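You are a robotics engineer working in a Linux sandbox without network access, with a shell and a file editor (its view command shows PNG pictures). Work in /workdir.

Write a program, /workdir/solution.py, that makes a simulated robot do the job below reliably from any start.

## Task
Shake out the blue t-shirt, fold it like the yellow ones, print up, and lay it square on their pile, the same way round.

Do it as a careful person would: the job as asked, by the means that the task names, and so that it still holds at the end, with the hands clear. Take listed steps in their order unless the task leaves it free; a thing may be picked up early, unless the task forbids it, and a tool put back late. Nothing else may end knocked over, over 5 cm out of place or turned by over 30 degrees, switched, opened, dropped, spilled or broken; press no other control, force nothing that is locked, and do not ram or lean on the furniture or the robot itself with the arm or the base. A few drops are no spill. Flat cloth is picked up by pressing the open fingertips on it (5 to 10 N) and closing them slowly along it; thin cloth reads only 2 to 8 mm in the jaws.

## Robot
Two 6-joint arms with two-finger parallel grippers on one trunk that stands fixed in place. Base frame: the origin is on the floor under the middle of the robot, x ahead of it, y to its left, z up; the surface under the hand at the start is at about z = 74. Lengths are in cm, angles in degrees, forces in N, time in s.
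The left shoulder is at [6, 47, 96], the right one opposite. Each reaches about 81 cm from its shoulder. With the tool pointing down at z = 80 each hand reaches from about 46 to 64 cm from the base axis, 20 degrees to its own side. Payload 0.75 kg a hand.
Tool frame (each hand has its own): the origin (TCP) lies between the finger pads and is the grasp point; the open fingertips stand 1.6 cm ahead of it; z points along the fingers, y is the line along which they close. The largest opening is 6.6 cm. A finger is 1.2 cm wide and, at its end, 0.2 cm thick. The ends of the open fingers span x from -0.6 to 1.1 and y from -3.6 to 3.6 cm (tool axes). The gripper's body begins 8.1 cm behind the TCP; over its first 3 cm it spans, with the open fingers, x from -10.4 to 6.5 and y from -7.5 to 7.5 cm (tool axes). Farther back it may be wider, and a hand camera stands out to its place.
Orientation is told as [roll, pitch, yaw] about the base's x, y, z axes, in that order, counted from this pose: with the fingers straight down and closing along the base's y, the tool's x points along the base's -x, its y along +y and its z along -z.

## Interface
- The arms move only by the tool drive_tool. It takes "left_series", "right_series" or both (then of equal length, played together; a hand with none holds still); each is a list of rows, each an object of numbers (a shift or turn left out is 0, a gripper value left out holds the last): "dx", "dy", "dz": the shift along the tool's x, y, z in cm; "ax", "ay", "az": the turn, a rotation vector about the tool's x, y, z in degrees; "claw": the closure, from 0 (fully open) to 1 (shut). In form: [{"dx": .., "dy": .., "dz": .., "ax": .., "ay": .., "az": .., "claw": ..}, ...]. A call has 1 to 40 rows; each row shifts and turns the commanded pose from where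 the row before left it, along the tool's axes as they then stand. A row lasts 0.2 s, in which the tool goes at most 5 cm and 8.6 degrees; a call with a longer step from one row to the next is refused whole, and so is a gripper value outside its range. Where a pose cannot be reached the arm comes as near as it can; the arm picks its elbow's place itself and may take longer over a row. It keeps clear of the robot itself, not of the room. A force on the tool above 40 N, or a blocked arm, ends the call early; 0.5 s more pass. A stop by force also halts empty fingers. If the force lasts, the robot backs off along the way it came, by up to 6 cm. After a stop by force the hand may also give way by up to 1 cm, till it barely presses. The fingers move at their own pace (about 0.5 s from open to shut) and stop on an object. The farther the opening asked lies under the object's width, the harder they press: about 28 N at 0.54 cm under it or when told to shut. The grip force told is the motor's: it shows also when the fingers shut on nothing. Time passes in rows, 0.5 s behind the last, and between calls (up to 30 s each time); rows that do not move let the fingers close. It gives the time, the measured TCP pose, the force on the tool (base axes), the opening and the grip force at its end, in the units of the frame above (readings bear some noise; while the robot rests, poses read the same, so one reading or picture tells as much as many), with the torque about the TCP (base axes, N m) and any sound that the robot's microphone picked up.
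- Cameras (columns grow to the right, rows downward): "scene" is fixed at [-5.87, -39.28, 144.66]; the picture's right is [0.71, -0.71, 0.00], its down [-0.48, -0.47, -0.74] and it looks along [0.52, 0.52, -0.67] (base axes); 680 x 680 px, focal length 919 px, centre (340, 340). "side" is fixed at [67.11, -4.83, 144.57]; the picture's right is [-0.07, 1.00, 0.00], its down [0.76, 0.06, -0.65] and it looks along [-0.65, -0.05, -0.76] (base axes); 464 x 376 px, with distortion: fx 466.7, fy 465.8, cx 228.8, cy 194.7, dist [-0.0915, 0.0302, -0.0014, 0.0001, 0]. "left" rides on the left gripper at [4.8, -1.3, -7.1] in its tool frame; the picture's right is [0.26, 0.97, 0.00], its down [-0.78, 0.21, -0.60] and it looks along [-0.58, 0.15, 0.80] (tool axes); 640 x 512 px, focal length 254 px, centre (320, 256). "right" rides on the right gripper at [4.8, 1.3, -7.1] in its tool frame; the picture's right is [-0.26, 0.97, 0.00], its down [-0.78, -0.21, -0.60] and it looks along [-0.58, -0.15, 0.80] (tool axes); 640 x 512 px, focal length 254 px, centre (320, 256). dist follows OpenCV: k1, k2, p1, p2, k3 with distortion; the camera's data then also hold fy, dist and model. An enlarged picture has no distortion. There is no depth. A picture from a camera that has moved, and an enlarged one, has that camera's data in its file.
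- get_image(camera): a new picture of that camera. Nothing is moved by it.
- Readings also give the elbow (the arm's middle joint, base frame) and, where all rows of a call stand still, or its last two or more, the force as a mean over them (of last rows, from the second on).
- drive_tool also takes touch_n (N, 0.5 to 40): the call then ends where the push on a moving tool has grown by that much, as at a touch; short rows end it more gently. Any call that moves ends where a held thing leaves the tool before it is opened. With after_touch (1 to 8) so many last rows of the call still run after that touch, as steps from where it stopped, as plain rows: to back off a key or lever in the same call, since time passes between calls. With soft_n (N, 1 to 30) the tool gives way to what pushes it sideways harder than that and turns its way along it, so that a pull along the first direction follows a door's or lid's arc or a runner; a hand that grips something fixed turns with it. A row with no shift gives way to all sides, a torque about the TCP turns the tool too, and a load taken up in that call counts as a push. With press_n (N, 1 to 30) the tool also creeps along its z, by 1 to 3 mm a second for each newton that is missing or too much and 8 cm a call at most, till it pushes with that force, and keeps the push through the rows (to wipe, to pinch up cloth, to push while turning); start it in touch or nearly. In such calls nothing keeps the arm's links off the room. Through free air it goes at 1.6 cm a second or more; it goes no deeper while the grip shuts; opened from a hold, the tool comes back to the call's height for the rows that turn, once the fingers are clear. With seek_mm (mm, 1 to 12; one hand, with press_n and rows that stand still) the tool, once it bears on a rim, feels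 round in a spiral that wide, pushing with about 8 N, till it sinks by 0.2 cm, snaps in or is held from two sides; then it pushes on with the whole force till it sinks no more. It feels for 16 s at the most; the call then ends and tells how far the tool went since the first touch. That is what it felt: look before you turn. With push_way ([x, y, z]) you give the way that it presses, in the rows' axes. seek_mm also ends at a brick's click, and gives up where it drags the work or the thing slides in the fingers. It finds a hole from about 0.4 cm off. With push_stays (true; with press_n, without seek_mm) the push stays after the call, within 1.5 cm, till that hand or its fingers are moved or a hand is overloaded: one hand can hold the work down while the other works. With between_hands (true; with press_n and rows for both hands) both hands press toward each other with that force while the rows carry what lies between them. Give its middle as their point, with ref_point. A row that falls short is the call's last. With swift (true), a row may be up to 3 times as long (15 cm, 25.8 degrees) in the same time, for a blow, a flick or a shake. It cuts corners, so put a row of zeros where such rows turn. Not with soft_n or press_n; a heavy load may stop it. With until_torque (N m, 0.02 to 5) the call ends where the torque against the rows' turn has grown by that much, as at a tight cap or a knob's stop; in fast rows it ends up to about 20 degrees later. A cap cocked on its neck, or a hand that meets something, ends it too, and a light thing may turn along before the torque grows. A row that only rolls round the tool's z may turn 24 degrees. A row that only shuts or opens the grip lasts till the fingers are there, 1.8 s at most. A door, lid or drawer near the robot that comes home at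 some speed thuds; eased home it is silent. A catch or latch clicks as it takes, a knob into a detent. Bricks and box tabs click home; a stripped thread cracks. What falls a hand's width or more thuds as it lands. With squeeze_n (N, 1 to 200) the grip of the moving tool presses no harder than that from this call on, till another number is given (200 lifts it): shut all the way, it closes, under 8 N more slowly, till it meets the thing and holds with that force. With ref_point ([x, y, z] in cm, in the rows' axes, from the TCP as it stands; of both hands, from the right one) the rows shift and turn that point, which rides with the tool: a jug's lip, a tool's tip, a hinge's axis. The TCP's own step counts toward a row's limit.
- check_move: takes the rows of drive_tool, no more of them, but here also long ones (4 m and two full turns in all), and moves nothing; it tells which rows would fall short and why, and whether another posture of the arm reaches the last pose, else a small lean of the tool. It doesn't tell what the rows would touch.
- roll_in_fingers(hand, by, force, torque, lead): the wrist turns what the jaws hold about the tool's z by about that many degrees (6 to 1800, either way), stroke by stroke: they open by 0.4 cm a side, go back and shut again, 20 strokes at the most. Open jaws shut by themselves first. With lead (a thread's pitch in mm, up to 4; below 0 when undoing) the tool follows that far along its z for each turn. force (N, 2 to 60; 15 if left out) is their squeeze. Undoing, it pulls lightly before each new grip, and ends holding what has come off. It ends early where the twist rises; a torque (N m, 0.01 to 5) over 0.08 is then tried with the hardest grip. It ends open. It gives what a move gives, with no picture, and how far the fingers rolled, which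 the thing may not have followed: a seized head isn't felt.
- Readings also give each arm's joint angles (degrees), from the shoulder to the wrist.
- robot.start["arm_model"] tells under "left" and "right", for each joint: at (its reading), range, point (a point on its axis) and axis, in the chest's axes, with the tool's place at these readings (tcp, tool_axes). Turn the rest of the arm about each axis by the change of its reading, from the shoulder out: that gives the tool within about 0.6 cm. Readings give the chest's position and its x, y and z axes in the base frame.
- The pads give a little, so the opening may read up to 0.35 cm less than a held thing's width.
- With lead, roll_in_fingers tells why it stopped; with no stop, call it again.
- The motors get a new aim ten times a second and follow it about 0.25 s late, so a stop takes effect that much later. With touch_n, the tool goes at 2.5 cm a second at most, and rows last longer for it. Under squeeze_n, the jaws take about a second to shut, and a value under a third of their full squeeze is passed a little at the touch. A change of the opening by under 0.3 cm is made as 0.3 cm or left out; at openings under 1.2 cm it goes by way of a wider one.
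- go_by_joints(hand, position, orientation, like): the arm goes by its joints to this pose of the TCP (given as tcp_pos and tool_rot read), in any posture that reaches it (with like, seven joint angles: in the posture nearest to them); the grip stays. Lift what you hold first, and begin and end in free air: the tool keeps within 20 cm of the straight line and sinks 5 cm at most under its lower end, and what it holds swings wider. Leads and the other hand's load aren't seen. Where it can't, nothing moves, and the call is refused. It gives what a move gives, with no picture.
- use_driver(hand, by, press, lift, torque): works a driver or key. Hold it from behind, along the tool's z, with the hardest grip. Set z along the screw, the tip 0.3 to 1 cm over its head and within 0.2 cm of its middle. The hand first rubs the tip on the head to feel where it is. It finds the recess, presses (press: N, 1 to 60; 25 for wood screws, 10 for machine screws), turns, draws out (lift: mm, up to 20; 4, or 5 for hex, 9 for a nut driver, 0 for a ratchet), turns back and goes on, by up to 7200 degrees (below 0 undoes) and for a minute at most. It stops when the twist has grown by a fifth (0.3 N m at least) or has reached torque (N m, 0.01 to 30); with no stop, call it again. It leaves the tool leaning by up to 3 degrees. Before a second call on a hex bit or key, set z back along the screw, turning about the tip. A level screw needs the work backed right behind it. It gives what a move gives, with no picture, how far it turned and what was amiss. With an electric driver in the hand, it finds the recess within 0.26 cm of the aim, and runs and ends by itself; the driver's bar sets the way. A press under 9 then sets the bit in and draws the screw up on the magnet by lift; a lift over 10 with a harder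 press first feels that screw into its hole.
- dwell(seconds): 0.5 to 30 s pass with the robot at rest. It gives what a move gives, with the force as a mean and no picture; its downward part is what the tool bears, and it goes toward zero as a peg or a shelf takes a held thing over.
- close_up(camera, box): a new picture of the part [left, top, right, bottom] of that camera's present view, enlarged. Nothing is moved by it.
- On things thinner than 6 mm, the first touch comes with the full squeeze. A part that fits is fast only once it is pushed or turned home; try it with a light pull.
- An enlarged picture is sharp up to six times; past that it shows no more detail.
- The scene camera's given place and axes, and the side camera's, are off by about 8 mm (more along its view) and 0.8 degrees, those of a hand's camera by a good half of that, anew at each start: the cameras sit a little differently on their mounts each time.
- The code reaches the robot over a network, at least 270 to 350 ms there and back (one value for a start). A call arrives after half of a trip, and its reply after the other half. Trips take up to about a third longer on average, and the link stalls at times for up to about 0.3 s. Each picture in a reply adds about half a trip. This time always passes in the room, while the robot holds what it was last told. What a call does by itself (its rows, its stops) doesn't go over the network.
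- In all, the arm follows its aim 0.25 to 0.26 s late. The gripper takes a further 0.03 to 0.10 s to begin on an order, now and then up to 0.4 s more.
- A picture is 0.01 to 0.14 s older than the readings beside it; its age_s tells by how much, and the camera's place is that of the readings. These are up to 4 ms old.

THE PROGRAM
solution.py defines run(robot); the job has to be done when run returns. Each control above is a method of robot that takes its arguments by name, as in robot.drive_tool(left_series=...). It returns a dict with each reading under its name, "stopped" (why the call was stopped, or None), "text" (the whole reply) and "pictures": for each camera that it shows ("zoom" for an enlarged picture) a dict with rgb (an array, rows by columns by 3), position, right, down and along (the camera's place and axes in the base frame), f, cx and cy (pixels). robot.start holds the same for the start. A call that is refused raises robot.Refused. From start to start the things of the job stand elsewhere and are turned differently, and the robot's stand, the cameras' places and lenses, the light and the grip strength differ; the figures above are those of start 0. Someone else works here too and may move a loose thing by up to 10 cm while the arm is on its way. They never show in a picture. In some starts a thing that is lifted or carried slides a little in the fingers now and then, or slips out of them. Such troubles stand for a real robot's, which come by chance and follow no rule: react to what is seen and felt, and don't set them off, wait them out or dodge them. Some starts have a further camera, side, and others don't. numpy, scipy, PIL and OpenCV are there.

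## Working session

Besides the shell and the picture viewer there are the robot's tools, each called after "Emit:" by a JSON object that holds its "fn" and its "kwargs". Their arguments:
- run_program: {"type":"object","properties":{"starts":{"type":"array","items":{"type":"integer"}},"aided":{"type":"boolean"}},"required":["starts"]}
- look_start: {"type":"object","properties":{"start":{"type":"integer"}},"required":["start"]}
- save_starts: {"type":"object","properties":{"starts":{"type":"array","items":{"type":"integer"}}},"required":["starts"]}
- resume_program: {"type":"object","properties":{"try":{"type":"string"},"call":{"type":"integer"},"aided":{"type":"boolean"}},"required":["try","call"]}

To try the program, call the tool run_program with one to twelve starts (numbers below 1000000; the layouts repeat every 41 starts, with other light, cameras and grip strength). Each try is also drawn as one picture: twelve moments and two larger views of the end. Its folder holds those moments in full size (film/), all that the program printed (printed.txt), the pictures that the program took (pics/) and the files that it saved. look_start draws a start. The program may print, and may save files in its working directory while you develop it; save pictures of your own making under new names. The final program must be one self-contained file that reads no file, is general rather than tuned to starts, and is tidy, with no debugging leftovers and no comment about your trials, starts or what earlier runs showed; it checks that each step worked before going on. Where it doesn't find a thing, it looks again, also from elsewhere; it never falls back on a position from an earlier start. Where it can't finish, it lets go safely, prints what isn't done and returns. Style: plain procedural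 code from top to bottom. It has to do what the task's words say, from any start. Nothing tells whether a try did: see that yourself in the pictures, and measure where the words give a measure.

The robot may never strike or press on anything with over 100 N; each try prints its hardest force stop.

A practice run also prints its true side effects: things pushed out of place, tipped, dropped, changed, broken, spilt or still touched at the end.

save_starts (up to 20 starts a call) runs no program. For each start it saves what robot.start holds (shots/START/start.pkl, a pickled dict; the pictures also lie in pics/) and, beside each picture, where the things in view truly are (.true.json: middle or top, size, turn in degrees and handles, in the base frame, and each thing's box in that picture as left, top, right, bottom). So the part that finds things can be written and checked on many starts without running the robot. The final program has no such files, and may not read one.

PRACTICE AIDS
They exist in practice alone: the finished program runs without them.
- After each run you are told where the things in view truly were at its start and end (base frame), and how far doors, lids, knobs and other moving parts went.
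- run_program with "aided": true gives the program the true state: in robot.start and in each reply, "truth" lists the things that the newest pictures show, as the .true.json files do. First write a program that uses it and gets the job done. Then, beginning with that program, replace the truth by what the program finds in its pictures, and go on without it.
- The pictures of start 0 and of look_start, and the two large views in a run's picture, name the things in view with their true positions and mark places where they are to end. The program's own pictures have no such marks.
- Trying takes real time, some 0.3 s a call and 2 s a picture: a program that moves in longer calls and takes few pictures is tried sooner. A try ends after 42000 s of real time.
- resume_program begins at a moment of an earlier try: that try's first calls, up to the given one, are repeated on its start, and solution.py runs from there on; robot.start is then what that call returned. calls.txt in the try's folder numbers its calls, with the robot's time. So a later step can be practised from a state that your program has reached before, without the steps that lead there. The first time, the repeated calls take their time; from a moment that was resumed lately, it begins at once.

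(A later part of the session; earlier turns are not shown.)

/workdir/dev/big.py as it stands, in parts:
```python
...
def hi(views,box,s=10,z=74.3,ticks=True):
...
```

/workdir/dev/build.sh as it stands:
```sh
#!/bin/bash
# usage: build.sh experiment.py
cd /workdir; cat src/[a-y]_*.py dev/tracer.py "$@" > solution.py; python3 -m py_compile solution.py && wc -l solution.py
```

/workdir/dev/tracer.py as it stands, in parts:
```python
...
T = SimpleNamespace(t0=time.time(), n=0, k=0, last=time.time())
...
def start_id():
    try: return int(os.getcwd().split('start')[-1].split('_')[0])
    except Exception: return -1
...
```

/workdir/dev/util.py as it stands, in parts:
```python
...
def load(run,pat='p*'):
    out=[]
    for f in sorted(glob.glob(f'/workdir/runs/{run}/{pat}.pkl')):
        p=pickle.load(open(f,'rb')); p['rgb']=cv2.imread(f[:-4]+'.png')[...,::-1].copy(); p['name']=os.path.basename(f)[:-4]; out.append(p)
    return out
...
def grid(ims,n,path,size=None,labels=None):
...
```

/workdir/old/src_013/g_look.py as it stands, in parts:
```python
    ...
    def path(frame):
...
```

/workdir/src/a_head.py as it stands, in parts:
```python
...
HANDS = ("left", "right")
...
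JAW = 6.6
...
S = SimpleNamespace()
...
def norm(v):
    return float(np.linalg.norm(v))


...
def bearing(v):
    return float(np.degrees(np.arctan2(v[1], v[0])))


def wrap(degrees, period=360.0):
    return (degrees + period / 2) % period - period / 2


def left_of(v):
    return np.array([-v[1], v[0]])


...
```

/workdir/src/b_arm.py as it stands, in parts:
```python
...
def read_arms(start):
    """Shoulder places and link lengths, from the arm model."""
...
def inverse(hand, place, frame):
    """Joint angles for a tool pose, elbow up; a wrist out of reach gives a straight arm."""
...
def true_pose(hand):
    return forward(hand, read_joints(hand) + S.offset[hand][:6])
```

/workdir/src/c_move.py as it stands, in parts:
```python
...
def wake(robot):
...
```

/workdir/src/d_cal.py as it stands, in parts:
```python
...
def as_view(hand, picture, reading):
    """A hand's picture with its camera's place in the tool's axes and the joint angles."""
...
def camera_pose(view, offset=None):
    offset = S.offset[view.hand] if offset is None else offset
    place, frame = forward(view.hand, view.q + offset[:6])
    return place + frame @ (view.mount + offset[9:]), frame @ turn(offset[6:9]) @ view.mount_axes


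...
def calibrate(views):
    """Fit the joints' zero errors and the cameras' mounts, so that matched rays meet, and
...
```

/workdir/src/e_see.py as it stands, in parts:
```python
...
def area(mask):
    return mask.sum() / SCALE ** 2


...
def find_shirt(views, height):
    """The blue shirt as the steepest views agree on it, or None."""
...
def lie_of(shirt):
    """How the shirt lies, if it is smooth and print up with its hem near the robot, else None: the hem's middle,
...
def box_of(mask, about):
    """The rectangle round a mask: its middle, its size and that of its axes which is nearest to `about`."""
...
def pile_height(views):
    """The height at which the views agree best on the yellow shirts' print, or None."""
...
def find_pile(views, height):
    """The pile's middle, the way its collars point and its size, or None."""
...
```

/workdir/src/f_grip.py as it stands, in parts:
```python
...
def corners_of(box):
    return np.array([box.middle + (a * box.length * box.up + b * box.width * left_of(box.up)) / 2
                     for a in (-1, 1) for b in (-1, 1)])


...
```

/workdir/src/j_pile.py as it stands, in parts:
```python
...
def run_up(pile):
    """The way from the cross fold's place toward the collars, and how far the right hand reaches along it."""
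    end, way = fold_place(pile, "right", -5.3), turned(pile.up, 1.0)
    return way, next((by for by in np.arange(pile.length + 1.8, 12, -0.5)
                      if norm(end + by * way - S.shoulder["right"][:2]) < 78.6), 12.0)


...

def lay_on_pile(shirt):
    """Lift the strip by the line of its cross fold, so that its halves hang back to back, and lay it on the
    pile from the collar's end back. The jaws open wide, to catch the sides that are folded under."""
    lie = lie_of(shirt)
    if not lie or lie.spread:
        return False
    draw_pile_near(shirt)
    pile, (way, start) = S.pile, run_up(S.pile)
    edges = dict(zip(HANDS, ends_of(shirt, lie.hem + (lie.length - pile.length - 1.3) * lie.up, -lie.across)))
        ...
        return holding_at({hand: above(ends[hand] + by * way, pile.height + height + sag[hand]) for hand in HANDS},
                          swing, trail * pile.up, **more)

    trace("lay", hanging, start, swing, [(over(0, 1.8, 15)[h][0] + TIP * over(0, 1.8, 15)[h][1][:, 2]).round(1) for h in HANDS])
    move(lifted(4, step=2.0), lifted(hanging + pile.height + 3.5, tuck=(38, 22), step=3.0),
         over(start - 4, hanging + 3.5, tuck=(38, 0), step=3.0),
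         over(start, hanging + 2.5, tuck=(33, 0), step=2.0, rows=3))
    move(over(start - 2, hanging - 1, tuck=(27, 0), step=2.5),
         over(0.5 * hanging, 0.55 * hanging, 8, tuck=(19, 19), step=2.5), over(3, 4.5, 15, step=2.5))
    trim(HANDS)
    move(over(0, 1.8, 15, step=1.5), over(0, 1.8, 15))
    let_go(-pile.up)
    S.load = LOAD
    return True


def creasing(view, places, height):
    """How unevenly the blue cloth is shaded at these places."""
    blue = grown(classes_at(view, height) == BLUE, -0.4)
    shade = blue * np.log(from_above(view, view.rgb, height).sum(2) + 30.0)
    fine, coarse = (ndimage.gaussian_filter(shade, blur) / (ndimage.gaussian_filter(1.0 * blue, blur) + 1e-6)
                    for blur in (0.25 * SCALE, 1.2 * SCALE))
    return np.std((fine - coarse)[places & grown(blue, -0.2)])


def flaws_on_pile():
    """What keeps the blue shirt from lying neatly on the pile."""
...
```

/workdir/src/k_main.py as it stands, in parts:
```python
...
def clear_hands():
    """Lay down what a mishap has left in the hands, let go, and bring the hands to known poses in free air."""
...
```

View /workdir/runs/022_start155/film.png

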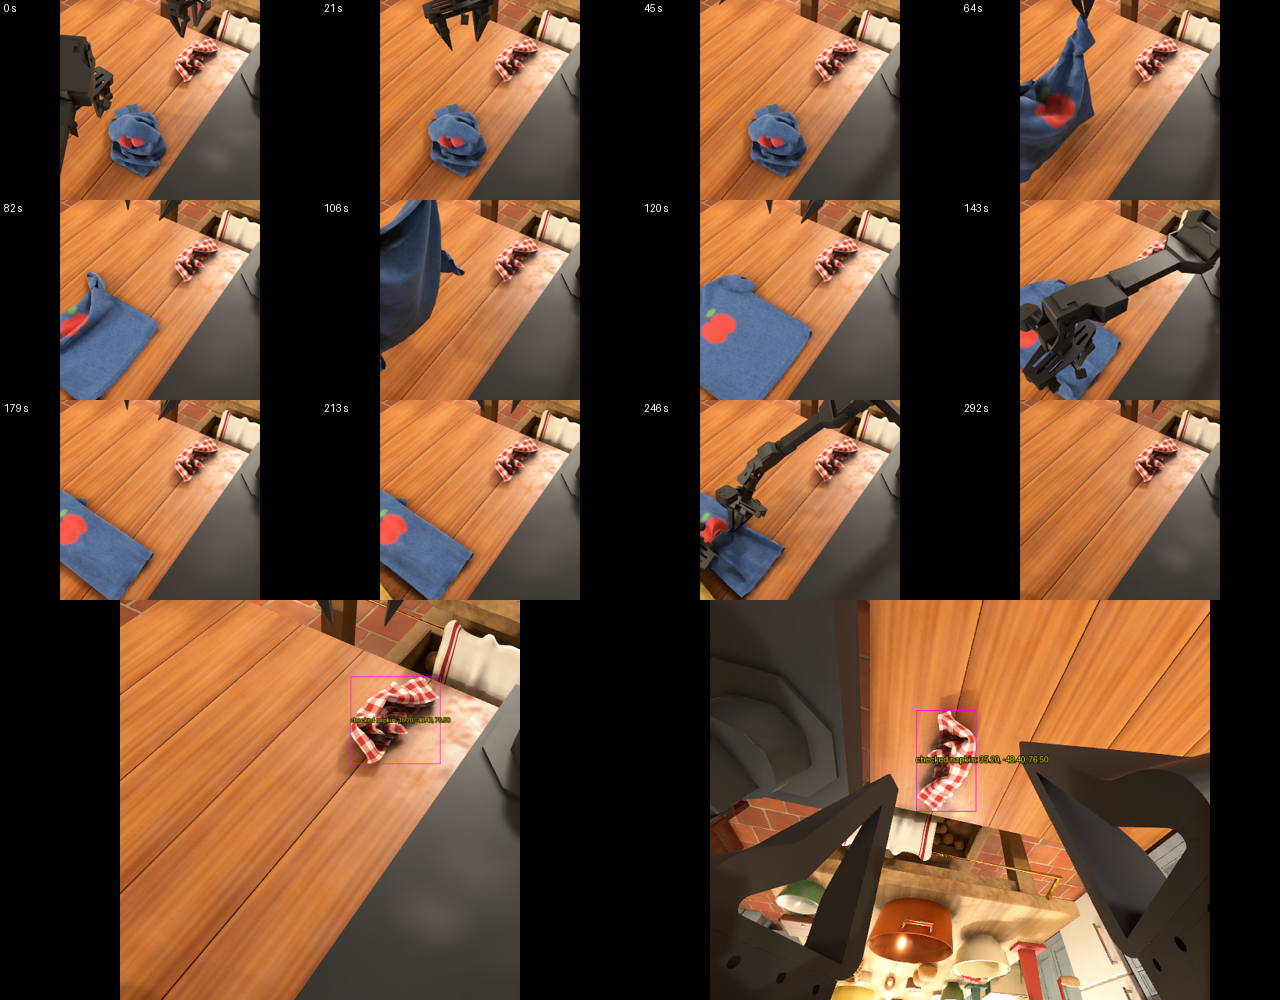

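```bash
cd /workdir; cat runs/022_start155/pics/156_left.json; echo; ls runs/022_start155/pics | grep png | tr '\n' ' '; cat runs/022_start155/pics/000_left.json; cat dev/t22.py; cat dev/util.py; head -5 runs/022_start155/calls.txt
```

```text
{"position": [40.26, 22.98, 114.94], "right": [-0.8904, -0.4423, 0.107], "down": [-0.4023, 0.8749, 0.2694], "along": [-0.2128, 0.1968, -0.9571], "f": 254.1, "cx": 320.0, "cy": 256.0, "age_s": 0.045}
000_left.png 000_right.png 000_scene.png 000_side.png 004_left.png 005_right.png 008_left.png 009_right.png 011_left.png 012_right.png 015_left.png 016_right.png 018_left.png 019_right.png 022_left.png 023_right.png 025_left.png 026_right.png 029_left.png 030_right.png 033_left.png 034_right.png 036_left.png 037_right.png 040_left.png 041_right.png 059_left.png 060_right.png 063_left.png 064_right.png 068_left.png 069_right.png 082_left.png 083_right.png 085_left.png 086_right.png 089_left.png 090_right.png 100_left.png 101_right.png 103_left.png 104_right.png 107_left.png 108_right.png 118_left.png 119_right.png 121_left.png 122_right.png 124_left.png 126_left.png 132_left.png 134_left.png 139_left.png 142_left.png 144_left.png 145_right.png 156_left.png 158_left.png 164_left.png 166_left.png {"position": [30.55, 0.22, 104.54], "right": [-0.2542, 0.967, 0.0181], "down": [0.7819, 0.1945, 0.5923], "along": [0.5692, 0.1647, -0.8055], "f": 254.1, "cx": 320.0, "cy": 256.0, "age_s": 0.039}# final packages: ortho view + oblique view
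from lib import *
import big
ims=[];lab=[]
for a in sys.argv[1:]:
    r,s=a.split('_'); d=f'/workdir/runs/{r}_start{s}/'; txt=open(d+'trace.txt').read()
    if '\ntop ' not in txt: continue
    os.environ['NV']='2'; G=big.groups(f'{r}_start{s}')
    t=txt[:(txt.index if os.environ.get('FIRST') else txt.rindex)('\ntop ')]; n=int(re.findall(r'#(\d+)',t)[-1])
    P=[l for l in t.split('\n') if l.startswith('pile')][-1]; c=np.array(P.split('[')[1].split(']')[0].split(),float)
    ims.append(big.hi(G[n][:1],(c[0]-15,c[0]+15,c[1]-15,c[1]+15),11,z=79.2)); lab.append(s)
    f=sorted(glob.glob(d+'i*_top_s*.jpg'))[0 if os.environ.get('FIRST') else -1]; im=cv2.imread(f)[...,::-1]; r_,g,b=np.moveaxis(im.astype(int),2,0); m=largest((b-r_>25)&(cv2.dilate(((r_>120)&(g>0.72*r_)&(b<0.45*g)).astype(np.uint8),np.ones((61,61)))>0))
    y,x=[int(v.mean()) for v in np.nonzero(m)] if m.any() else (200,200); h=75 if im.shape[0]<500 else 110
    im=cv2.copyMakeBorder(im,h,h,h,h,0)[y:y+2*h,x:x+2*h]; ims.append(cv2.resize(im,(330,330),interpolation=cv2.INTER_CUBIC)); lab.append('')
grid(ims,6,'/workdir/v/a.jpg',labels=lab)
import sys; sys.path.insert(0,'/workdir/dev')
from base import *
import glob
def load(run,pat='p*'):
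    out=[]
    for f in sorted(glob.glob(f'/workdir/runs/{run}/{pat}.pkl')):
        p=pickle.load(open(f,'rb')); p['rgb']=cv2.imread(f[:-4]+'.png')[...,::-1].copy(); p['name']=os.path.basename(f)[:-4]; out.append(p)
    return out
def camR(p):
    u,_,v=np.linalg.svd(np.array([p['right'],p['down'],p['along']]).T); return u@v
def grid(ims,n,path,size=None,labels=None):
    ims=[i if i.ndim==3 else np.dstack([i]*3) for i in ims]
    if size: ims=[cv2.resize(i,(size,int(size*i.shape[0]/i.shape[1])),interpolation=cv2.INTER_AREA) for i in ims]
    H=max(i.shape[0] for i in ims); W=max(i.shape[1] for i in ims)
    ims=[np.pad(i,((0,H-i.shape[0]),(0,W-i.shape[1]),(0,0))) for i in ims]
    if labels:
        for i,l in zip(ims,labels): cv2.putText(i,str(l),(4,16),0,0.55,(0,0,0),3); cv2.putText(i,str(l),(4,16),0,0.55,(255,255,255),1)
    while len(ims)%n: ims.append(np.zeros_like(ims[0]))
    cv2.imwrite(path,np.vstack([np.hstack(ims[i:i+n]) for i in range(0,len(ims),n)])[...,::-1])
def ortho(p,R=None,C=None,z=74.,box=(10,115,-75,60),s=5):
    R=camR(p) if R is None else R; C=p['position'] if C is None else C
    K=np.array([[p['f'],0,p['cx']-.5],[0,p['f'],p['cy']-.5],[0,0,1]])
    A=np.array([[0,-1/s,box[1]-C[0]],[-1/s,0,box[3]-C[1]],[0,0,z-C[2]]])
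    H=K@R.T@A; size=(int((box[3]-box[2])*s),int((box[1]-box[0])*s))
    o=cv2.warpPerspective(p['rgb'],H,size,flags=cv2.WARP_INVERSE_MAP|cv2.INTER_LINEAR)
    u,v=np.meshgrid(np.arange(size[0]),np.arange(size[1])); o[H[2,0]*u+H[2,1]*v+H[2,2]<=0]=0
    return o
1 0.9 s go_by_joints
2 1.9 s go_by_joints
3 4.2 s drive_tool
4 4.5 s get_image
5 4.9 s get_image
```

Emit:
{"fn": "save_starts", "kwargs": {"starts": [155,132,40,125,127,128,129,130,131,133,134,136]}}

```text
shots/155: start.pkl, pics/000_scene.true.json, pics/000_right.true.json, pics/000_left.true.json, pics/000_side.true.json
shots/132: start.pkl, pics/000_scene.true.json, pics/000_right.true.json, pics/000_left.true.json, pics/000_side.true.json
shots/40: start.pkl, pics/000_scene.true.json, pics/000_right.true.json, pics/000_left.true.json, pics/000_side.true.json
shots/125: start.pkl, pics/000_scene.true.json, pics/000_right.true.json, pics/000_left.true.json, pics/000_side.true.json
shots/127: start.pkl, pics/000_scene.true.json, pics/000_right.true.json, pics/000_left.true.json, pics/000_side.true.json
shots/128: start.pkl, pics/000_scene.true.json, pics/000_right.true.json, pics/000_left.true.json, pics/000_side.true.json
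shots/129: start.pkl, pics/000_scene.true.json, pics/000_right.true.json, pics/000_left.true.json, pics/000_side.true.json
shots/130: start.pkl, pics/000_scene.true.json, pics/000_right.true.json, pics/000_left.true.json, pics/000_side.true.json
shots/131: start.pkl, pics/000_scene.true.json, pics/000_right.true.json, pics/000_left.true.json, pics/000_side.true.json
shots/133: start.pkl, pics/000_scene.true.json, pics/000_right.true.json, pics/000_left.true.json, pics/000_side.true.json
shots/134: start.pkl, pics/000_scene.true.json, pics/000_right.true.json, pics/000_left.true.json, pics/000_side.true.json
shots/136: start.pkl, pics/000_scene.true.json, pics/000_right.true.json, pics/000_left.true.json, pics/000_side.true.json
```

```bash
cd /workdir; cat dev/big.py | head -30; cat dev/t52.py
```

```text
from lib import *
import lib
def groups(run):
    V=ready(run); ks=[int(os.path.basename(f)[1:4]) for f in sorted(glob.glob(f'/workdir/runs/{run}/i*seen.jpg'))]
    return {k:[V[j] for j in sorted(V) if j<=k][-int(os.environ.get('NV',4)):] for k in ks}
def hi(views,box,s=10,z=74.3,ticks=True):
    X,Y=np.mgrid[box[1]:box[0]:-1/s,box[3]:box[2]:-1/s]; best=np.full(X.shape,999.); im=np.zeros(X.shape+(3,),np.uint8)
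    for v in views:
        C,R=camera_pose(v); r=(np.dstack([X,Y,0*X+z])-C)@R; px=(v.f*r[...,:2]/np.maximum(r[...,2:],1e-3)+v.centre).astype(np.float32).clip(-9,9999)
        a=cv2.remap(v.rgb,px,None,cv2.INTER_CUBIC); ok=cv2.remap((~S.fingers[v.hand]).astype(np.uint8),px,None,0)>0
        sl=np.where(ok,np.hypot(X-C[0],Y-C[1])/(C[2]-z),999); im[sl<best]=a[sl<best]; best=np.minimum(best,sl)
    if ticks:
        for x in range(-100,100,10):
            if box[0]<x<box[1]: cv2.putText(im,'-%d'%x,(0,int((box[1]-x)*s)+4),0,.4,(255,255,255))
            if box[2]<x<box[3]: cv2.putText(im,'|%d'%x,(int((box[3]-x)*s)-1,im.shape[0]-4),0,.4,(255,255,255))
    return im
if __name__=='__main__':
    # big.py out scale cols box run:idx,idx ...
    out,s,cols=sys.argv[1],float(sys.argv[2]),int(sys.argv[3]); box=eval(sys.argv[4]); ims=[];lab=[]
    for a in sys.argv[5:]:
        run,idx=a.split(':'); r,st=run.split('_'); G=groups(f'{r}_start{st}'); ks=list(G)
        for i in idx.split(','):
            if -len(ks)<=int(i)<len(ks): ims.append(hi(G[ks[int(i)]],box,s)); lab.append(f'{st}:{ks[int(i)]}')
            else: ims.append(np.zeros((4,4,3),np.uint8)); lab.append('')
    grid(ims,cols,f'/workdir/v/{out}.jpg',labels=lab)
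import glob,json,sys,re,numpy as np
np.set_printoptions(precision=1,suppress=True,linewidth=200)
for d in sorted(glob.glob(f'/workdir/runs/{sys.argv[1]}_*')):
    L=open(d+"/trace.txt").read().split("\n")
    if not any(l.startswith("lay ") for l in L): continue
    print(d[-8:],[l[8:] for l in L if l.startswith('variant')][0],[l for l in L if l.startswith('lay ')][0][:22])
    for l in L:
        if l.startswith('top '): print('     ',l[:90])
        if l.startswith('truth'):
            c=json.loads(l[6:]); b,p=c['blue'],c['pile']
            if c['tag']=='in' or not p: continue
            a=np.radians(p['yaw']+90); A=np.array([[np.cos(a),np.sin(a)],[-np.sin(a),np.cos(a)]]); k=(np.array(b['corners'])[:,:2]-p['centre'][:2])@A.T
            print('   %-6s top %.1f'%(c['tag'],b['top_z']),'u',k[:,0],'v',k[:,1],'L %.1f W %.1f'%tuple(np.ptp(k,axis=0)),b['lies_open'])
```

```bash
cd /workdir/dev; cat > judge.py <<'E'
# offline: rebuild the views of an untraced run, calibrate, measure the package against the pile
from lib import *
import big
def trace(*a,**k): pass
import lib; lib.trace=trace
def views_of(run,s):
    st=pickle.load(open(f'/workdir/shots/{s}/start.pkl','rb')); read_arms(st); S.offset={h:np.zeros(12) for h in HANDS}
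    v0={h:as_view(h,st['pictures'][h],st) for h in HANDS}; out={}
    for f in sorted(glob.glob(f'/workdir/runs/{run}/pics/*.json')):
        n,h=os.path.basename(f)[:-5].split('_')[:2]
        if int(n)==0 or h not in HANDS: continue
        p=json.load(open(f)); u,_,w=np.linalg.svd(np.array([p['right'],p['down'],p['along']]).T); frame=u@w@v0[h].mount_axes.T
        v=copy(v0[h]); v.q=inverse(h,np.array(p['position'])-frame@v.mount,frame); v.rgb=cv2.imread(f[:-5]+'.png')[...,::-1].copy(); out[int(n)]=v
    return out
if __name__=='__main__':
    ims=[];lab=[]
    for a in sys.argv[1:]:
        r,s=a.split('_'); run=f'{r}_start{s}'; V=views_of(run,s); ks=sorted(V); L=[V[k] for k in ks]
        calibrate(L[:16]); S.pile=None; h=pile_height(L[:16]); S.pile=find_pile(L[:16],h); home=copy(S.pile)
        pairs=[(i,i+1) for i in range(len(L)-1) if L[i].hand==L[i+1].hand=='left' and (i+2==len(L) or L[i+2].hand=='left') and camera_pose(L[i])[0][2]>110]
        pairs=[p for k,p in enumerate(pairs) if k==0 or p[0]>pairs[k-1][0]+1 or (k>1 and pairs[k-2][0]==p[0]-2 and (p[0]-next(q[0] for q in pairs if all(x in [y[0] for y in pairs] for x in range(q[0],p[0]))))%2==0)]
        first=None; res=[]
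        for i,j in pairs:
            vs=L[i:j+1]; c=camera_pose(vs[0])[0][:2]; sh=find_shirt(vs,h+1.0)
            if sh is not None and norm(sh.middle-c)<9 and area(sh.mask)<700: res.append((vs,sh,copy(S.pile)))
            else:
                p=find_pile(vs,h)
                if p: S.pile=p; res=[]
        vs,sh,pile=res[0]; axes=np.array([pile.up,left_of(pile.up)]).T; rim=(sh.points-pile.middle)@axes; top=box_of(sh.mask,pile.up)
        e=np.abs([rim.min(0),rim.max(0)])-[pile.length/2,pile.width/2]; vs2,sh2,_=res[-1]; top2=box_of(sh2.mask,top.up)
        print(s,'pile %.1fx%.1f'%(pile.length,pile.width),'laid %.1fx%.1f'%(top.length,top.width),'askew %.1f'%wrap(bearing(top.up)-bearing(pile.up)),'beyond fold,collar,right,left',e.T.ravel().round(1),'end %.1fx%.1f'%(top2.length,top2.width),'looks',len(res))
        for w,m,pl in((vs,sh.middle,pile),(vs2,sh2.middle,None)):
            box=(m[0]-15,m[0]+15,m[1]-15,m[1]+15); im=big.hi(w[:1],box,11,z=79.0,ticks=False)
            if pl: cv2.polylines(im,[((np.array([box[3],box[1]])-corners_of(pl)[[0,1,3,2]][:,::-1])*11).round().astype(np.int32)],True,(255,255,255),1)
            ims.append(im); lab.append(s+(' laid' if pl else ' end'))
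    grid(ims,6,'/workdir/v/a.jpg',labels=lab)
E
python3 judge.py 022_{155,132,40,125,127,128,129,130,131,133,134,136}
```

```text
155 pile 22.9x19.1 laid 24.5x21.0 askew 3.5 beyond fold,collar,right,left [1.  1.2 0.5 1.9] end 24.5x20.9 looks 2
132 pile 22.7x18.8 laid 24.2x20.7 askew -2.0 beyond fold,collar,right,left [0.8 1.  1.9 0.4] end 24.2x20.6 looks 2
40 pile 23.2x19.0 laid 23.3x20.0 askew 7.5 beyond fold,collar,right,left [0.7 0.2 1.2 1. ] end 23.5x19.9 looks 3
125 pile 22.6x18.3 laid 23.5x18.9 askew -3.5 beyond fold,collar,right,left [0.9 0.4 0.6 0.7] end 23.5x18.9 looks 2
127 pile 22.1x18.4 laid 22.9x19.5 askew -0.5 beyond fold,collar,right,left [1.1 0.1 0.7 0.5] end 22.9x19.4 looks 2
128 pile 22.4x18.6 laid 23.6x19.6 askew -1.5 beyond fold,collar,right,left [1.1 0.8 1.1 0.3] end 23.6x19.6 looks 2
129 pile 22.1x18.6 laid 23.4x20.3 askew -0.5 beyond fold,collar,right,left [1.1 0.7 1.2 0.8] end 23.3x20.3 looks 2
130 pile 22.7x18.8 laid 23.2x19.6 askew -3.0 beyond fold,collar,right,left [0.8 0.1 0.9 0.6] end 23.2x19.7 looks 2
131 pile 22.2x18.4 laid 23.4x19.0 askew -2.0 beyond fold,collar,right,left [ 1.   0.6  1.2 -0. ] end 23.4x19.0 looks 2
133 pile 22.5x18.8 laid 23.8x20.4 askew 2.0 beyond fold,collar,right,left [0.6 1.4 0.7 1. ] end 23.8x20.4 looks 1
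134 pile 22.2x18.6 laid 23.2x19.5 askew 0.5 beyond fold,collar,right,left [1.  0.4 1.  0.1] end 23.1x19.6 looks 3
136 pile 22.4x18.4 laid 22.8x20.5 askew 0.5 beyond fold,collar,right,left [0.8 0.3 1.4 0.8] end 22.8x20.3 looks 2
```

View /workdir/v/a.jpg

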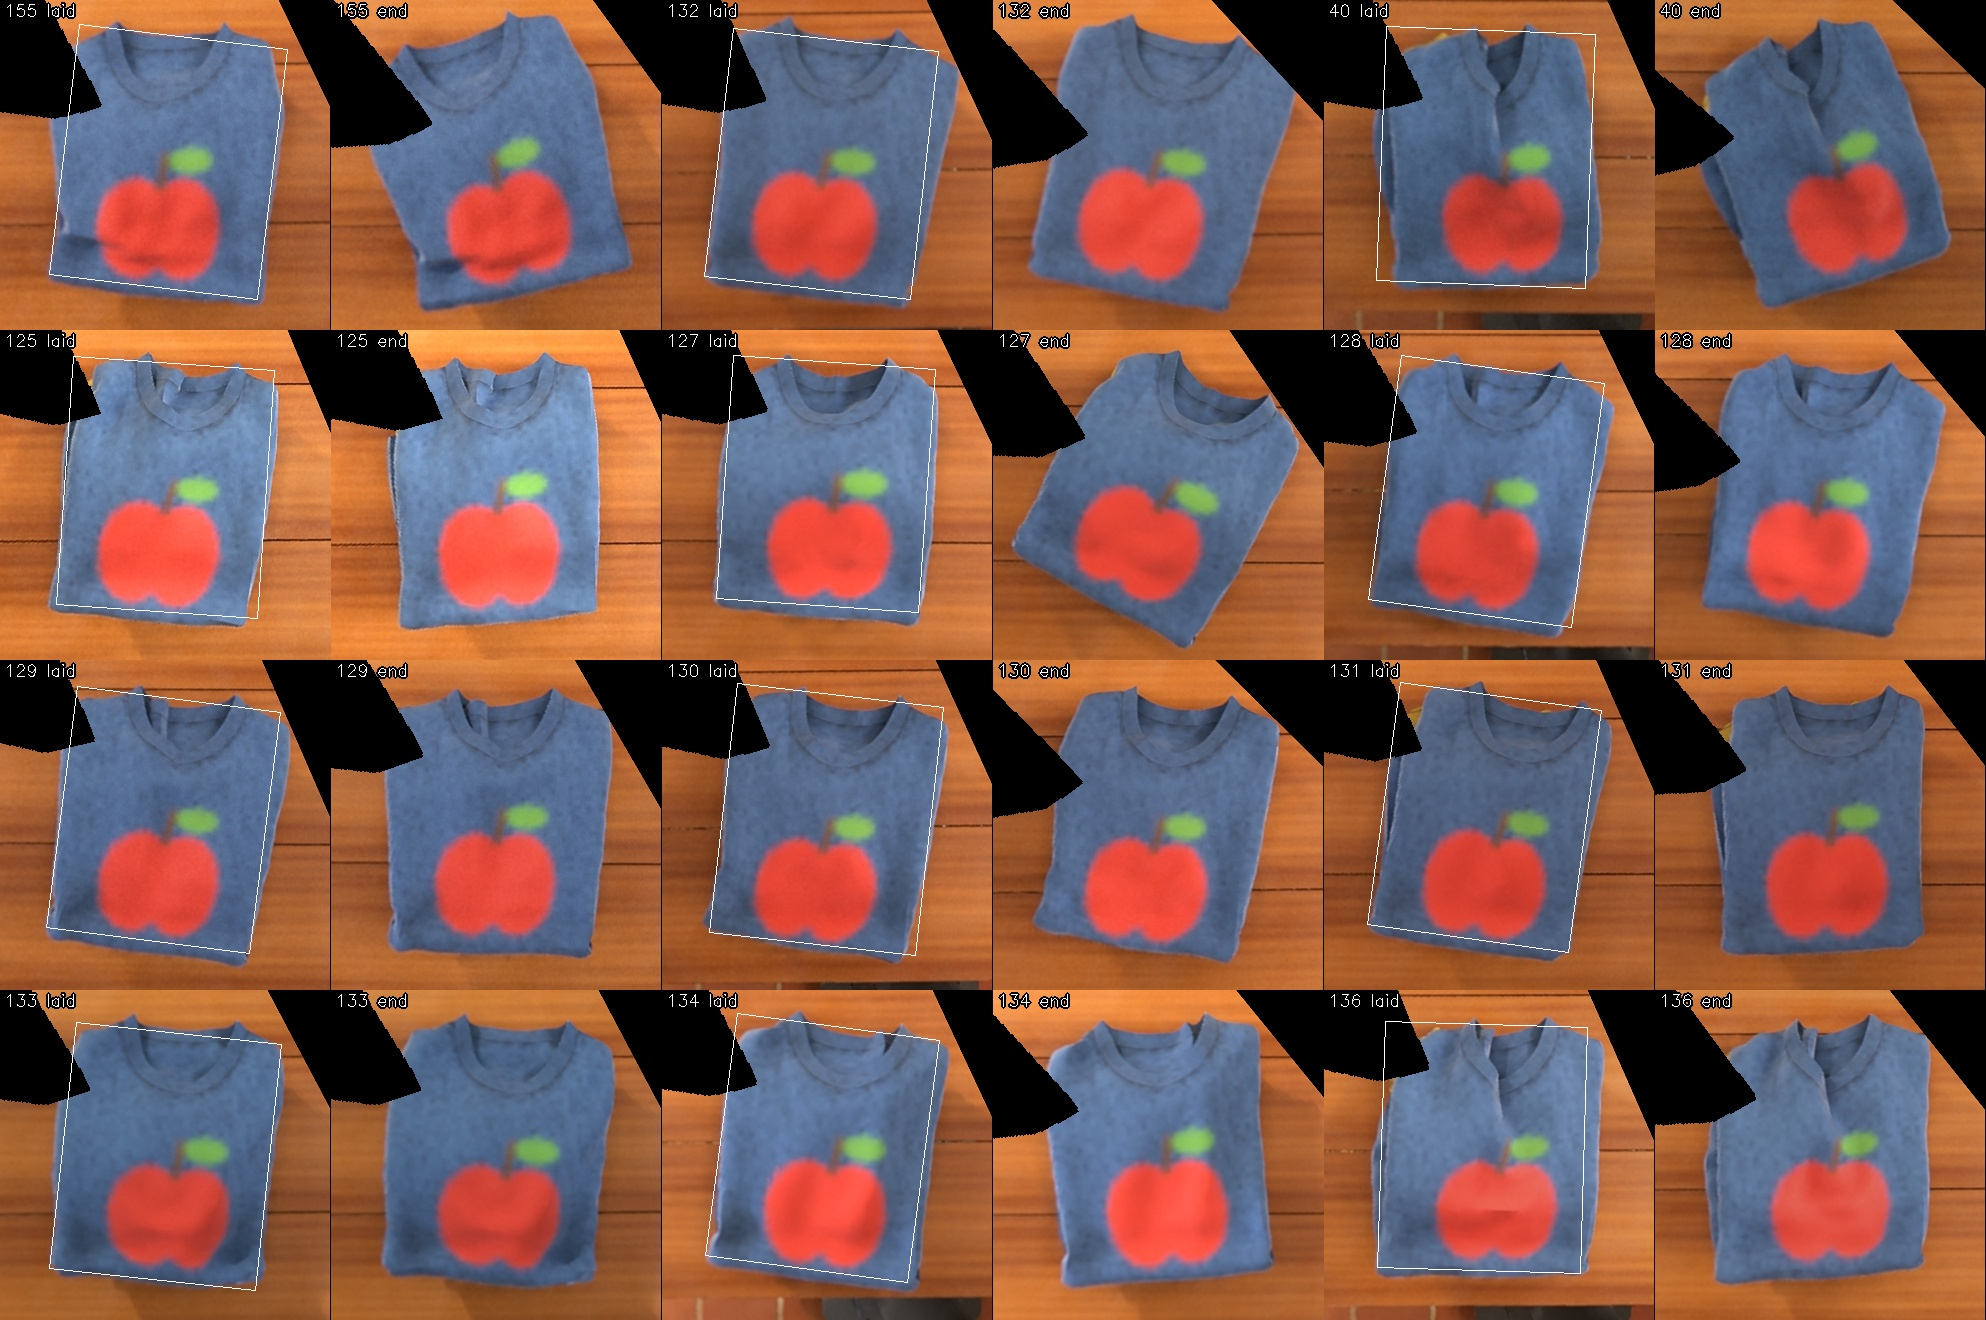

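```bash
cd /workdir; ls -l --time-style=full-iso runs/022_start40/solution.py runs/022_start*/film.png runs/022_start40/pics/004_left.png runs/021_start126/film.png runs/021_start126/v003.png solution.py | awk '{print $7,$9}'; ls runs | grep -v "_start[0-9]*$" | head; ls runs | cut -c1-3 | uniq -c | tr '\n' ' '; for d in runs/021_* runs/020_* runs/019_*; do echo $d $(grep -h '^variant' $d/trace.txt | cut -c9-60) "|" $(grep -B400 -m1 '^lay ' $d/trace.txt | grep '^pile' | tail -1 | cut -c1-28) "|" $(grep -m1 '^lay ' $d/trace.txt | cut -c1-22) "|" $(grep -m1 '^top ' $d/trace.txt | cut -c5-95); done
```

```text
00:00:00.000000000 runs/021_start126/film.png
00:00:00.000000000 runs/022_start125/film.png
00:00:00.000000000 runs/022_start127/film.png
00:00:00.000000000 runs/022_start128/film.png
00:00:00.000000000 runs/022_start129/film.png
00:00:00.000000000 runs/022_start130/film.png
00:00:00.000000000 runs/022_start131/film.png
00:00:00.000000000 runs/022_start132/film.png
00:00:00.000000000 runs/022_start133/film.png
00:00:00.000000000 runs/022_start134/film.png
00:00:00.000000000 runs/022_start136/film.png
00:00:00.000000000 runs/022_start155/film.png
00:00:00.000000000 runs/022_start40/film.png
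00:00:00.000000000 runs/022_start40/pics/004_left.png
04:15:44.716233936 runs/022_start40/solution.py
04:12:10.642557684 solution.py
      1 003       6 004      12 005      12 006       9 007       6 008      12 009      12 010      12 011      12 012      12 013      12 014      12 015      12 016      12 017      12 018      12 019      12 020      12 021      12 022 runs/021_start114 {'ease': 16} | | |
runs/021_start116 {'ease': 16} | pile [40. 21.33] -0.13 23. | lay 22.24 21.74 -2.07 | [-12.21 -9.92 11.77 10.27] 0.00 23.49 19.71 0.93 [-5.4 -1.36] 1.21 1.98
runs/021_start120 {'ease': 16} | pile [39.5 20.81] -7.10 22. | lay 21.86 23.86 -8.24 | [-12.43 -9.5 11.72 12.09] 7.00 23.50 21.30 0.90 [-5.17 -1.35] 2.58 2.47
runs/021_start124 {'ease': 27} | pile [39.33 22.47] -5.59 22. | lay 22.11 23.11 -6.26 | [-12.16 -10.77 12.18 9.91] 0.50 23.64 20.48 0.95 [-5.52 -0.56] 0.75 2.21
runs/021_start126 {'ease': 16} | pile [40.48 19.91] -8.17 22. | lay 21.98 23.98 -8.54 | [-12.12 -9.8 11.87 9.86] 3.00 23.32 19.35 0.95 [-5.59 -0.44] 1.46 2.06
runs/021_start135 {'ease': 16} | pile [39.57 20.35] -7.64 22. | lay 21.86 23.86 -6.93 | [-12.29 -10.37 11.55 9.27] -2.50 23.38 19.41 0.94 [-5.46 -0.16] 1.45 2.32
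runs/021_start137 {'ease': 27} | pile [39.76 20.88] -5.68 22. | lay 22.15 24.15 -5.69 | [-12.25 -11.02 11.63 9.84] -1.50 23.16 20.42 0.94 [-5.76 0.08] 1.43 2.55
runs/021_start140 {'ease': 27} | pile [39.54 19.46] -2.75 22. | lay 21.71 23.71 -1.16 | [-11.63 -11.32 11.61 9.2 ] -2.50 22.76 19.83 0.93 [-6.24 0.14] 1.52 2.61
runs/021_start143 {'ease': 16} | pile [39.01 22.4 ] -0.14 23. | lay 21.92 20.92 0.70 [ | [-12.03 -11.18 11.31 10.21] 0.00 22.90 20.90 0.93 [-5.39 -0.75] 1.16 2.14
runs/021_start147 {'ease': 27} | pile [39.9 20.96] -7.69 22. | lay 21.99 23.99 -9.25 | [-12.17 -9.6 12.2 11.06] 0.50 23.43 20.22 0.91 [-5.3 -1.1] 2.20 3.49
runs/021_start149 {'ease': 27} | pile [39.94 22.07] -4.56 22. | lay 22.06 22.56 -4.07 | [-12.36 -9.67 11.74 9.77] 0.00 23.58 19.19 0.95 [-5.36 0.12] 0.95 2.11
runs/021_start153 {'ease': 27} | pile [39.6 22.39] -6.96 22. | lay 21.98 23.48 -7.38 | [-12.17 -11.11 12.63 10.65] -2.00 24.24 21.29 0.94 [-5.63 -0.31] 1.12 2.72
runs/020_start114 {'taut': 0.85, 'h': 4.6, 'back': -0.6} | pile [40.09 20.92] -7.72 22. | lay 21.55 23.55 -7.80 | [-11.55 -9.82 11.25 9.26] -2.00 22.21 18.82 0.95 [-6.44 0.52] 0.54 4.07
runs/020_start116 {'taut': 0.85, 'h': 2.0, 'back': 0.6} | pile [39.53 21.2 ] -3.10 22. | lay 21.21 22.71 -2.78 | [-11.29 -10.01 10.89 9.34] -2.00 21.45 19.23 0.95 [-5.76 -0.63] 0.47 2.24
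runs/020_start120 {'taut': 1.15, 'h': 2.0, 'back': 0.6} | pile [39.78 20.52] -0.92 23. | lay 21.26 22.76 -1.38 | [-11.09 -11.22 11.91 9.89] 1.00 22.11 21.03 0.93 [-6.13 -0.3 ] 0.82 2.91
runs/020_start124 {'taut': 1.15, 'h': 4.6, 'back': -0.6} | pile [40.04 20.87] -6.51 22. | lay 21.23 23.23 -7.01 | [-11.27 -10.28 11.2 9.26] -2.00 22.22 18.86 0.95 [-6.3 0.57] 1.19 7.07
runs/020_start126 {'taut': 0.85, 'h': 2.0, 'back': 0.6} | pile [39.4 22.49] -8.10 22. | lay 21.16 23.16 -9.31 | [-11.48 -9.35 11.58 8.61] -4.00 22.54 17.48 0.92 [-6.33 0.34] 0.40 11.56
runs/020_start135 {'taut': 1.15, 'h': 2.0, 'back': 0.6} | pile [39.71 22.7 ] -6.27 22. | lay 21.01 22.01 -2.90 | [-11.6 -9.95 12.12 9.32] -1.50 23.12 19.01 0.95 [-5.55 0.3 ] 0.91 2.54
runs/020_start137 {'taut': 0.85, 'h': 4.6, 'back': -0.6} | pile [39.89 21.49] 0.12 22.9 | lay 21.21 20.71 0.42 [ | [-11.28 -9.49 11.37 9.67] 5.50 21.55 18.50 0.94 [-5.84 -1.3 ] 0.95 3.34
runs/020_start140 {'taut': 1.15, 'h': 4.6, 'back': -0.6} | pile [39.49 21.93] -5.78 22. | lay 21.12 23.12 -8.23 | [-11.75 -9.92 10.87 10.12] -2.00 22.21 19.43 0.93 [-6.31 0.26] 1.67 3.51
runs/020_start143 {'taut': 0.85, 'h': 2.0, 'back': 0.6} | pile [38.84 21.97] -5.89 22. | lay 21.10 23.10 -6.65 | [-11.46 -10.42 11.18 10.07] -1.00 22.18 20.15 0.95 [-6.23 -0.18] 0.73 2.16
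runs/020_start147 {'taut': 1.15, 'h': 2.0, 'back': 0.6} | pile [39.94 22.72] -7.77 22. | lay 21.20 22.20 -7.58 | [-11.49 -10.81 11.66 9.61] -3.50 22.77 19.64 0.96 [-5.5 -0.51] 1.15 2.23
runs/020_start149 {'taut': 0.85, 'h': 4.6, 'back': -0.6} | pile [40.25 20.54] -6.00 22. | lay 21.26 23.26 -4.94 | [-11.12 -9.19 11.74 10.98] 3.00 22.27 19.47 0.95 [-5.8 -0.36] 1.42 2.14
runs/020_start153 {'taut': 1.15, 'h': 4.6, 'back': -0.6} | pile [39.28 20.84] -7.66 22. | lay 21.07 23.07 -8.05 | [-11.46 -10.61 11.33 9.93] 0.00 22.05 20.01 0.94 [-6.13 0.54] 1.19 2.34
runs/019_start110 {'tuck': (30.0, 0.0)} | pile [39.89 21.33] -4.99 22. | lay 21.03 23.03 -3.59 | [-10.97 -10.9 11.31 9.37] -0.50 21.77 20.00 0.94 [-5.99 -0.2 ] 1.15 2.78
runs/019_start112 {'tuck': (42.0, 22.0)} | pile [39.48 22.66] -4.82 22. | lay 21.23 23.23 -3.60 | [-11.84 -11.25 11.72 9.98] -6.50 22.46 19.40 0.97 [-5.58 0.19] 1.41 2.97
runs/019_start114 {'tuck': (30.0, 0.0)} | pile [40.02 21.65] -5.88 23. | lay 21.85 23.85 -6.39 | [-11.77 -12.34 12. 10.49] -1.50 22.83 22.37 0.92 [-6.65 1.03] 2.57 2.35
runs/019_start115 {'tuck': (42.0, 22.0)} | pile [39.39 21.84] -2.52 22. | lay 21.04 23.04 -2.46 | [-11.6 -10.87 10.81 9.66] -2.00 21.83 20.16 0.94 [-5.86 -0.1 ] 1.37 2.23
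runs/019_start116 {'tuck': (30.0, 0.0)} | pile [39.8 21.8] 0.03 22.30 | lay 21.13 22.13 -1.33 | [-11.19 -9.6 11.13 10. ] 3.00 21.27 19.61 0.91 [-5.98 -1.42] 0.40 4.11
runs/019_start117 {'tuck': (42.0, 22.0)} | pile [40.16 22.26] -6.03 22. | lay 21.21 23.21 -7.50 | [-11.3 -10.08 10.56 10.22] -1.00 21.37 20.00 0.93 [-5.97 0.05] 1.30 2.20
runs/019_start118 {'tuck': (30.0, 0.0)} | pile [40.9 22.75] -6.52 22. | lay 21.40 22.40 -7.20 | [-11.31 -11.23 11.99 9.61] -3.00 22.92 20.44 0.95 [-5.45 0.57] 1.75 1.94
runs/019_start119 {'tuck': (42.0, 22.0)} | pile [40.78 21.85] -4.32 22. | lay 21.22 22.72 -2.60 | [-12.04 -10.78 11.66 10.24] -6.00 22.56 19.69 0.95 [-6.41 0.57] 1.36 2.86
runs/019_start120 {'tuck': (30.0, 0.0)} | pile [40.89 22.36] -5.97 22. | lay 21.25 22.75 -4.01 | [-11.1 -10.11 11.54 9.26] -2.50 22.22 19.03 0.95 [-6.33 -0.2 ] 0.57 5.47
runs/019_start121 {'tuck': (42.0, 22.0)} | pile [39.82 23.69] -6.04 22. | lay 21.01 22.01 -5.99 | [-11.45 -10.87 10.87 9.75] -7.50 21.68 18.86 0.93 [-5.96 0.6 ] 1.46 2.95
runs/019_start123 {'tuck': (30.0, 0.0)} | pile [38.95 21.82] 1.58 23.3 | lay 21.08 22.08 2.13 [ | [-10.76 -9.66 11.22 10.09] 1.50 21.32 19.58 0.94 [-6.03 -0.68] 1.06 1.92
runs/019_start124 {'tuck': (42.0, 22.0)} | pile [41.24 21.61] -4.36 22. | lay 21.29 22.79 -4.28 | [-11.41 -11.84 11.58 9.98] -2.00 22.28 21.48 0.93 [-6.16 0.03] 1.88 2.27ls: cannot access 'runs/021_start126/v003.png': No such file or directory
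```

```bash
cd /workdir/dev; cat > t60.py <<'E'
from judge import *
for a in sys.argv[1:]:
    r,s=a.split('_'); run=f'{r}_start{s}'; V=views_of(run,s); ks=sorted(V); L=[V[k] for k in ks]
    calibrate(L[:16]); S.pile=None; h=pile_height(L[:16]); S.pile=find_pile(L[:16],h); home=copy(S.pile)
    last=max(i for i,v in enumerate(L) if v.hand=='right'); j=max(i for i,v in enumerate(L[:last]) if v.hand=='right')
    sh=find_shirt(L[j-3:j+1],0.3); lie=lie_of(sh)
    for i in range(j+1,last-1,2): S.pile=find_pile(L[i:i+2],h)
    p=S.pile; rel=(sh.points-lie.hem)@np.array([lie.up,lie.across]).T
    prof=[(rel[abs(rel[:,0]-u)<.5,1].max().round(1),rel[abs(rel[:,0]-u)<.5,1].min().round(1)) for u in (3,20,33,39)]
    print(s,'pile',p.middle.round(1),'%.1f'%bearing(p.up),'start %.1f L %.1f'%(run_up(p)[1],p.length),'strip',lie.hem.round(1),'%.1f len %.1f'%(bearing(lie.up),lie.length),np.array(prof).ravel(),'pushes',(last-j-2)//2-1)
    pickle.dump(dict(offset=S.offset,fingers=S.fingers,pile=p,home=home,call=ks[j]),open(f'/workdir/dev/state_{s}.pkl','wb'))
E
python3 t60.py 022_{40,136,125,130,129,128,127,132,134,131,133,155}
```

```text
40 pile [39.6 21.2] -2.2 start 23.5 L 23.2 strip [25.3 -0.4] 0.8 len 43.6 [ 9.6 -8.6  9.3 -8.5  9.2 -9.1  8.9 -9.3] pushes 2
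136 pile [39.5 21.8] -1.7 start 22.2 L 22.4 strip [24.8 -0.7] 0.4 len 43.0 [10.3 -8.3 10.2 -8.4  9.5 -8.9  9.  -9.2] pushes 2
125 pile [40.  20.2] -4.1 start 24.4 L 22.6 strip [24.9 -0.6] -0.2 len 43.3 [ 9.  -8.2  8.9 -8.3  8.7 -9.4  8.6 -9.2] pushes 1
130 pile [40.  21.7] -6.5 start 24.0 L 22.7 strip [24.5 -1.1] 3.3 len 43.9 [ 9.4 -8.5  9.2 -8.7  8.6 -9.   8.5 -9.5] pushes 2
129 pile [41.1 19.8] -7.4 start 23.9 L 22.1 strip [25.7 -1.5] 0.4 len 43.3 [ 8.8 -7.8  9.3 -8.5  9.  -9.5  9.2 -9.2] pushes 1
128 pile [39.7 23.2] -7.7 start 22.7 L 22.4 strip [25.1  0.6] 2.8 len 43.1 [ 9.  -8.8  8.4 -8.6  8.3 -9.1  8.8 -9.4] pushes 2
127 pile [39.7 22.8] -4.0 start 21.4 L 22.1 strip [25.  -0.3] -0.3 len 43.4 [10.4 -8.8  9.8 -8.4  9.3 -8.5  9.1 -8.9] pushes 1
132 pile [39.4 22.7] -6.5 start 23.0 L 22.7 strip [25.2  0.1] 1.0 len 43.4 [ 9.  -8.6  8.7 -8.7  8.7 -9.3  8.8 -9.6] pushes 1
134 pile [39.6 22.8] -7.6 start 23.0 L 22.2 strip [24.9 -0.2] 0.7 len 43.2 [10.  -8.6  9.7 -8.4  9.6 -8.8  8.5 -9.5] pushes 2
131 pile [40.2 21.1] -7.9 start 24.0 L 22.2 strip [25.1 -1.3] 1.9 len 43.2 [ 9.5 -7.8  9.3 -7.9  8.7 -8.1  8.1 -8.9] pushes 1
133 pile [40.3 24.3] -6.2 start 19.3 L 22.5 strip [25.8 -0.1] 1.3 len 43.2 [10.6 -7.4 10.4 -7.8  9.5 -8.5  9.  -9.2] pushes 1
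155 pile [39.8 23.1] -6.8 start 22.2 L 22.9 strip [25.1  0.6] -0.7 len 43.9 [ 9.5 -7.9  9.3 -8.1  9.4 -9.7  9.4 -8.7] pushes 2
```

```bash
cd /workdir; for s in 40 136 132; do tail -32 runs/022_start$s/calls.txt | awk '{printf "%s:%s:%s ",$1,$2,substr($4,1,1)}'; echo; done; ls runs/022_start40/pics | grep png | tail -16 | tr '\n' ' '; nproc; grep -n "resume" -r dev/*.py | head -3
```

```text
111:214.8:d 112:218.5:d 113:218.8:g 114:221.5:d 115:221.8:g 116:228.5:d 117:228.8:g 118:229.4:g 119:230.9:d 120:232.8:d 121:236.7:d 122:242.4:d 123:245.9:d 124:247.6:d 125:250.0:d 126:255.1:d 127:255.4:g 128:258.1:d 129:258.4:g 130:263.9:d 131:271.1:d 132:279.9:d 133:281.2:d 134:281.6:g 135:284.2:d 136:284.6:g 137:288.1:d 138:293.5:d 139:297.2:d 140:297.6:g 141:300.2:d 142:300.5:g 
106:203.5:d 107:209.7:d 108:216.4:d 109:216.8:g 110:219.4:d 111:219.8:g 112:223.1:d 113:227.9:d 114:231.6:d 115:231.9:g 116:234.6:d 117:235.0:g 118:241.6:d 119:242.0:g 120:242.5:g 121:244.1:d 122:246.1:d 123:249.5:d 124:255.4:d 125:258.9:d 126:260.6:d 127:263.1:d 128:268.0:d 129:268.3:g 130:270.9:d 131:271.3:g 132:276.8:d 133:283.3:d 134:292.1:d 135:292.5:g 136:295.3:d 137:295.6:g 
100:187.3:g 101:187.8:g 102:190.6:d 103:190.9:g 104:193.5:d 105:193.8:g 106:199.7:d 107:206.4:d 108:211.9:d 109:212.3:g 110:214.9:d 111:215.2:g 112:222.0:d 113:222.4:g 114:222.8:g 115:224.5:d 116:226.4:d 117:230.3:d 118:235.9:d 119:239.5:d 120:241.2:d 121:243.7:d 122:248.6:d 123:248.9:g 124:251.6:d 125:251.9:g 126:257.6:d 127:264.8:d 128:273.3:d 129:273.6:g 130:276.1:d 131:276.4:g 
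120_left.png 121_right.png 123_left.png 125_left.png 131_left.png 133_left.png 138_left.png 140_left.png 143_left.png 144_right.png 154_left.png 157_left.png 163_left.png 165_left.png 170_left.png 172_left.png 2
```

```bash
cd /workdir/dev; sed -i "s/home=home,call=ks\[j\]/home=home,shirt=sh,call=ks[j]/" t60.py; python3 t60.py 022_{40,136,125,132,155,129} | cut -c1-50; cat > e20.py <<'E'


import json, inspect
def run(robot):
    global read_arms, draw_pile_near, run_up
    s=start_id(); st=pickle.load(open(f'/workdir/shots/{s}/start.pkl','rb')); D=pickle.load(open(f'/workdir/dev/state_{s}.pkl','rb'))
    n=int(os.path.basename(os.getcwd())[:3]); v=VARIANTS.get(n,{}); trace('variant',v)
    ra=read_arms; read_arms=lambda _:ra(st); wake(robot)
    S.offset,S.fingers,S.pile,S.home=D['offset'],D['fingers'],D['pile'],D['home']
    S.goal={h:(*true_pose(h),JAW) for h in HANDS}; draw_pile_near=lambda shirt:None
    clear_hands(); trace('pile',S.pile.middle,bearing(S.pile.up))
    ru=run_up; run_up=lambda p:(ru(p)[0],min(ru(p)[1],v.get('cap',99)))
    src=LAY
    e=v.get('ease',27); src=src.replace('(33, 0)','(%f, %f)'%(e+6,v.get('r',0))).replace('(27, 0)','(%f, %f)'%(e,v.get('r',0))).replace('(19, 19)','(%f, %f)'%(.7*e,.7*e))
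    for a,b in v.get('sub',()):
        assert a in src,a
        src=src.replace(a,b)
    exec(src,globals())
    try:
        lay_on_pile(D['shirt']); print(v.get('name',v),flaws_on_pile())
    except Mishap as m: print('mishap',m)
E
cat > b20.sh <<'E'
#!/bin/bash
cd /workdir; python3 - <<'P'
s=open('/workdir/src/j_pile.py').read(); open('/workdir/dev/_lay.py','w').write('\nLAY='+repr(s[s.index('def lay_on_pile'):s.index('def creasing')])+'\n')
P
bash dev/build.sh dev/e20.py dev/_lay.py dev/variants.py
E
chmod +x b20.sh; cat > variants.py <<'E'
VARIANTS={23:{},24:dict(ease=18),25:dict(cap=19.5),26:dict(cap=19.5,ease=18)}
E
./b20.sh
```

```text
40 pile [39.6 21.2] -2.2 start 23.5 L 23.2 strip [
136 pile [39.5 21.8] -1.7 start 22.2 L 22.4 strip 
125 pile [40.  20.2] -4.1 start 24.4 L 22.6 strip 
132 pile [39.4 22.7] -6.5 start 23.0 L 22.7 strip 
155 pile [39.8 23.1] -6.8 start 22.2 L 22.9 strip 
129 pile [41.1 19.8] -7.4 start 23.9 L 22.1 strip 
1438 solution.py
```

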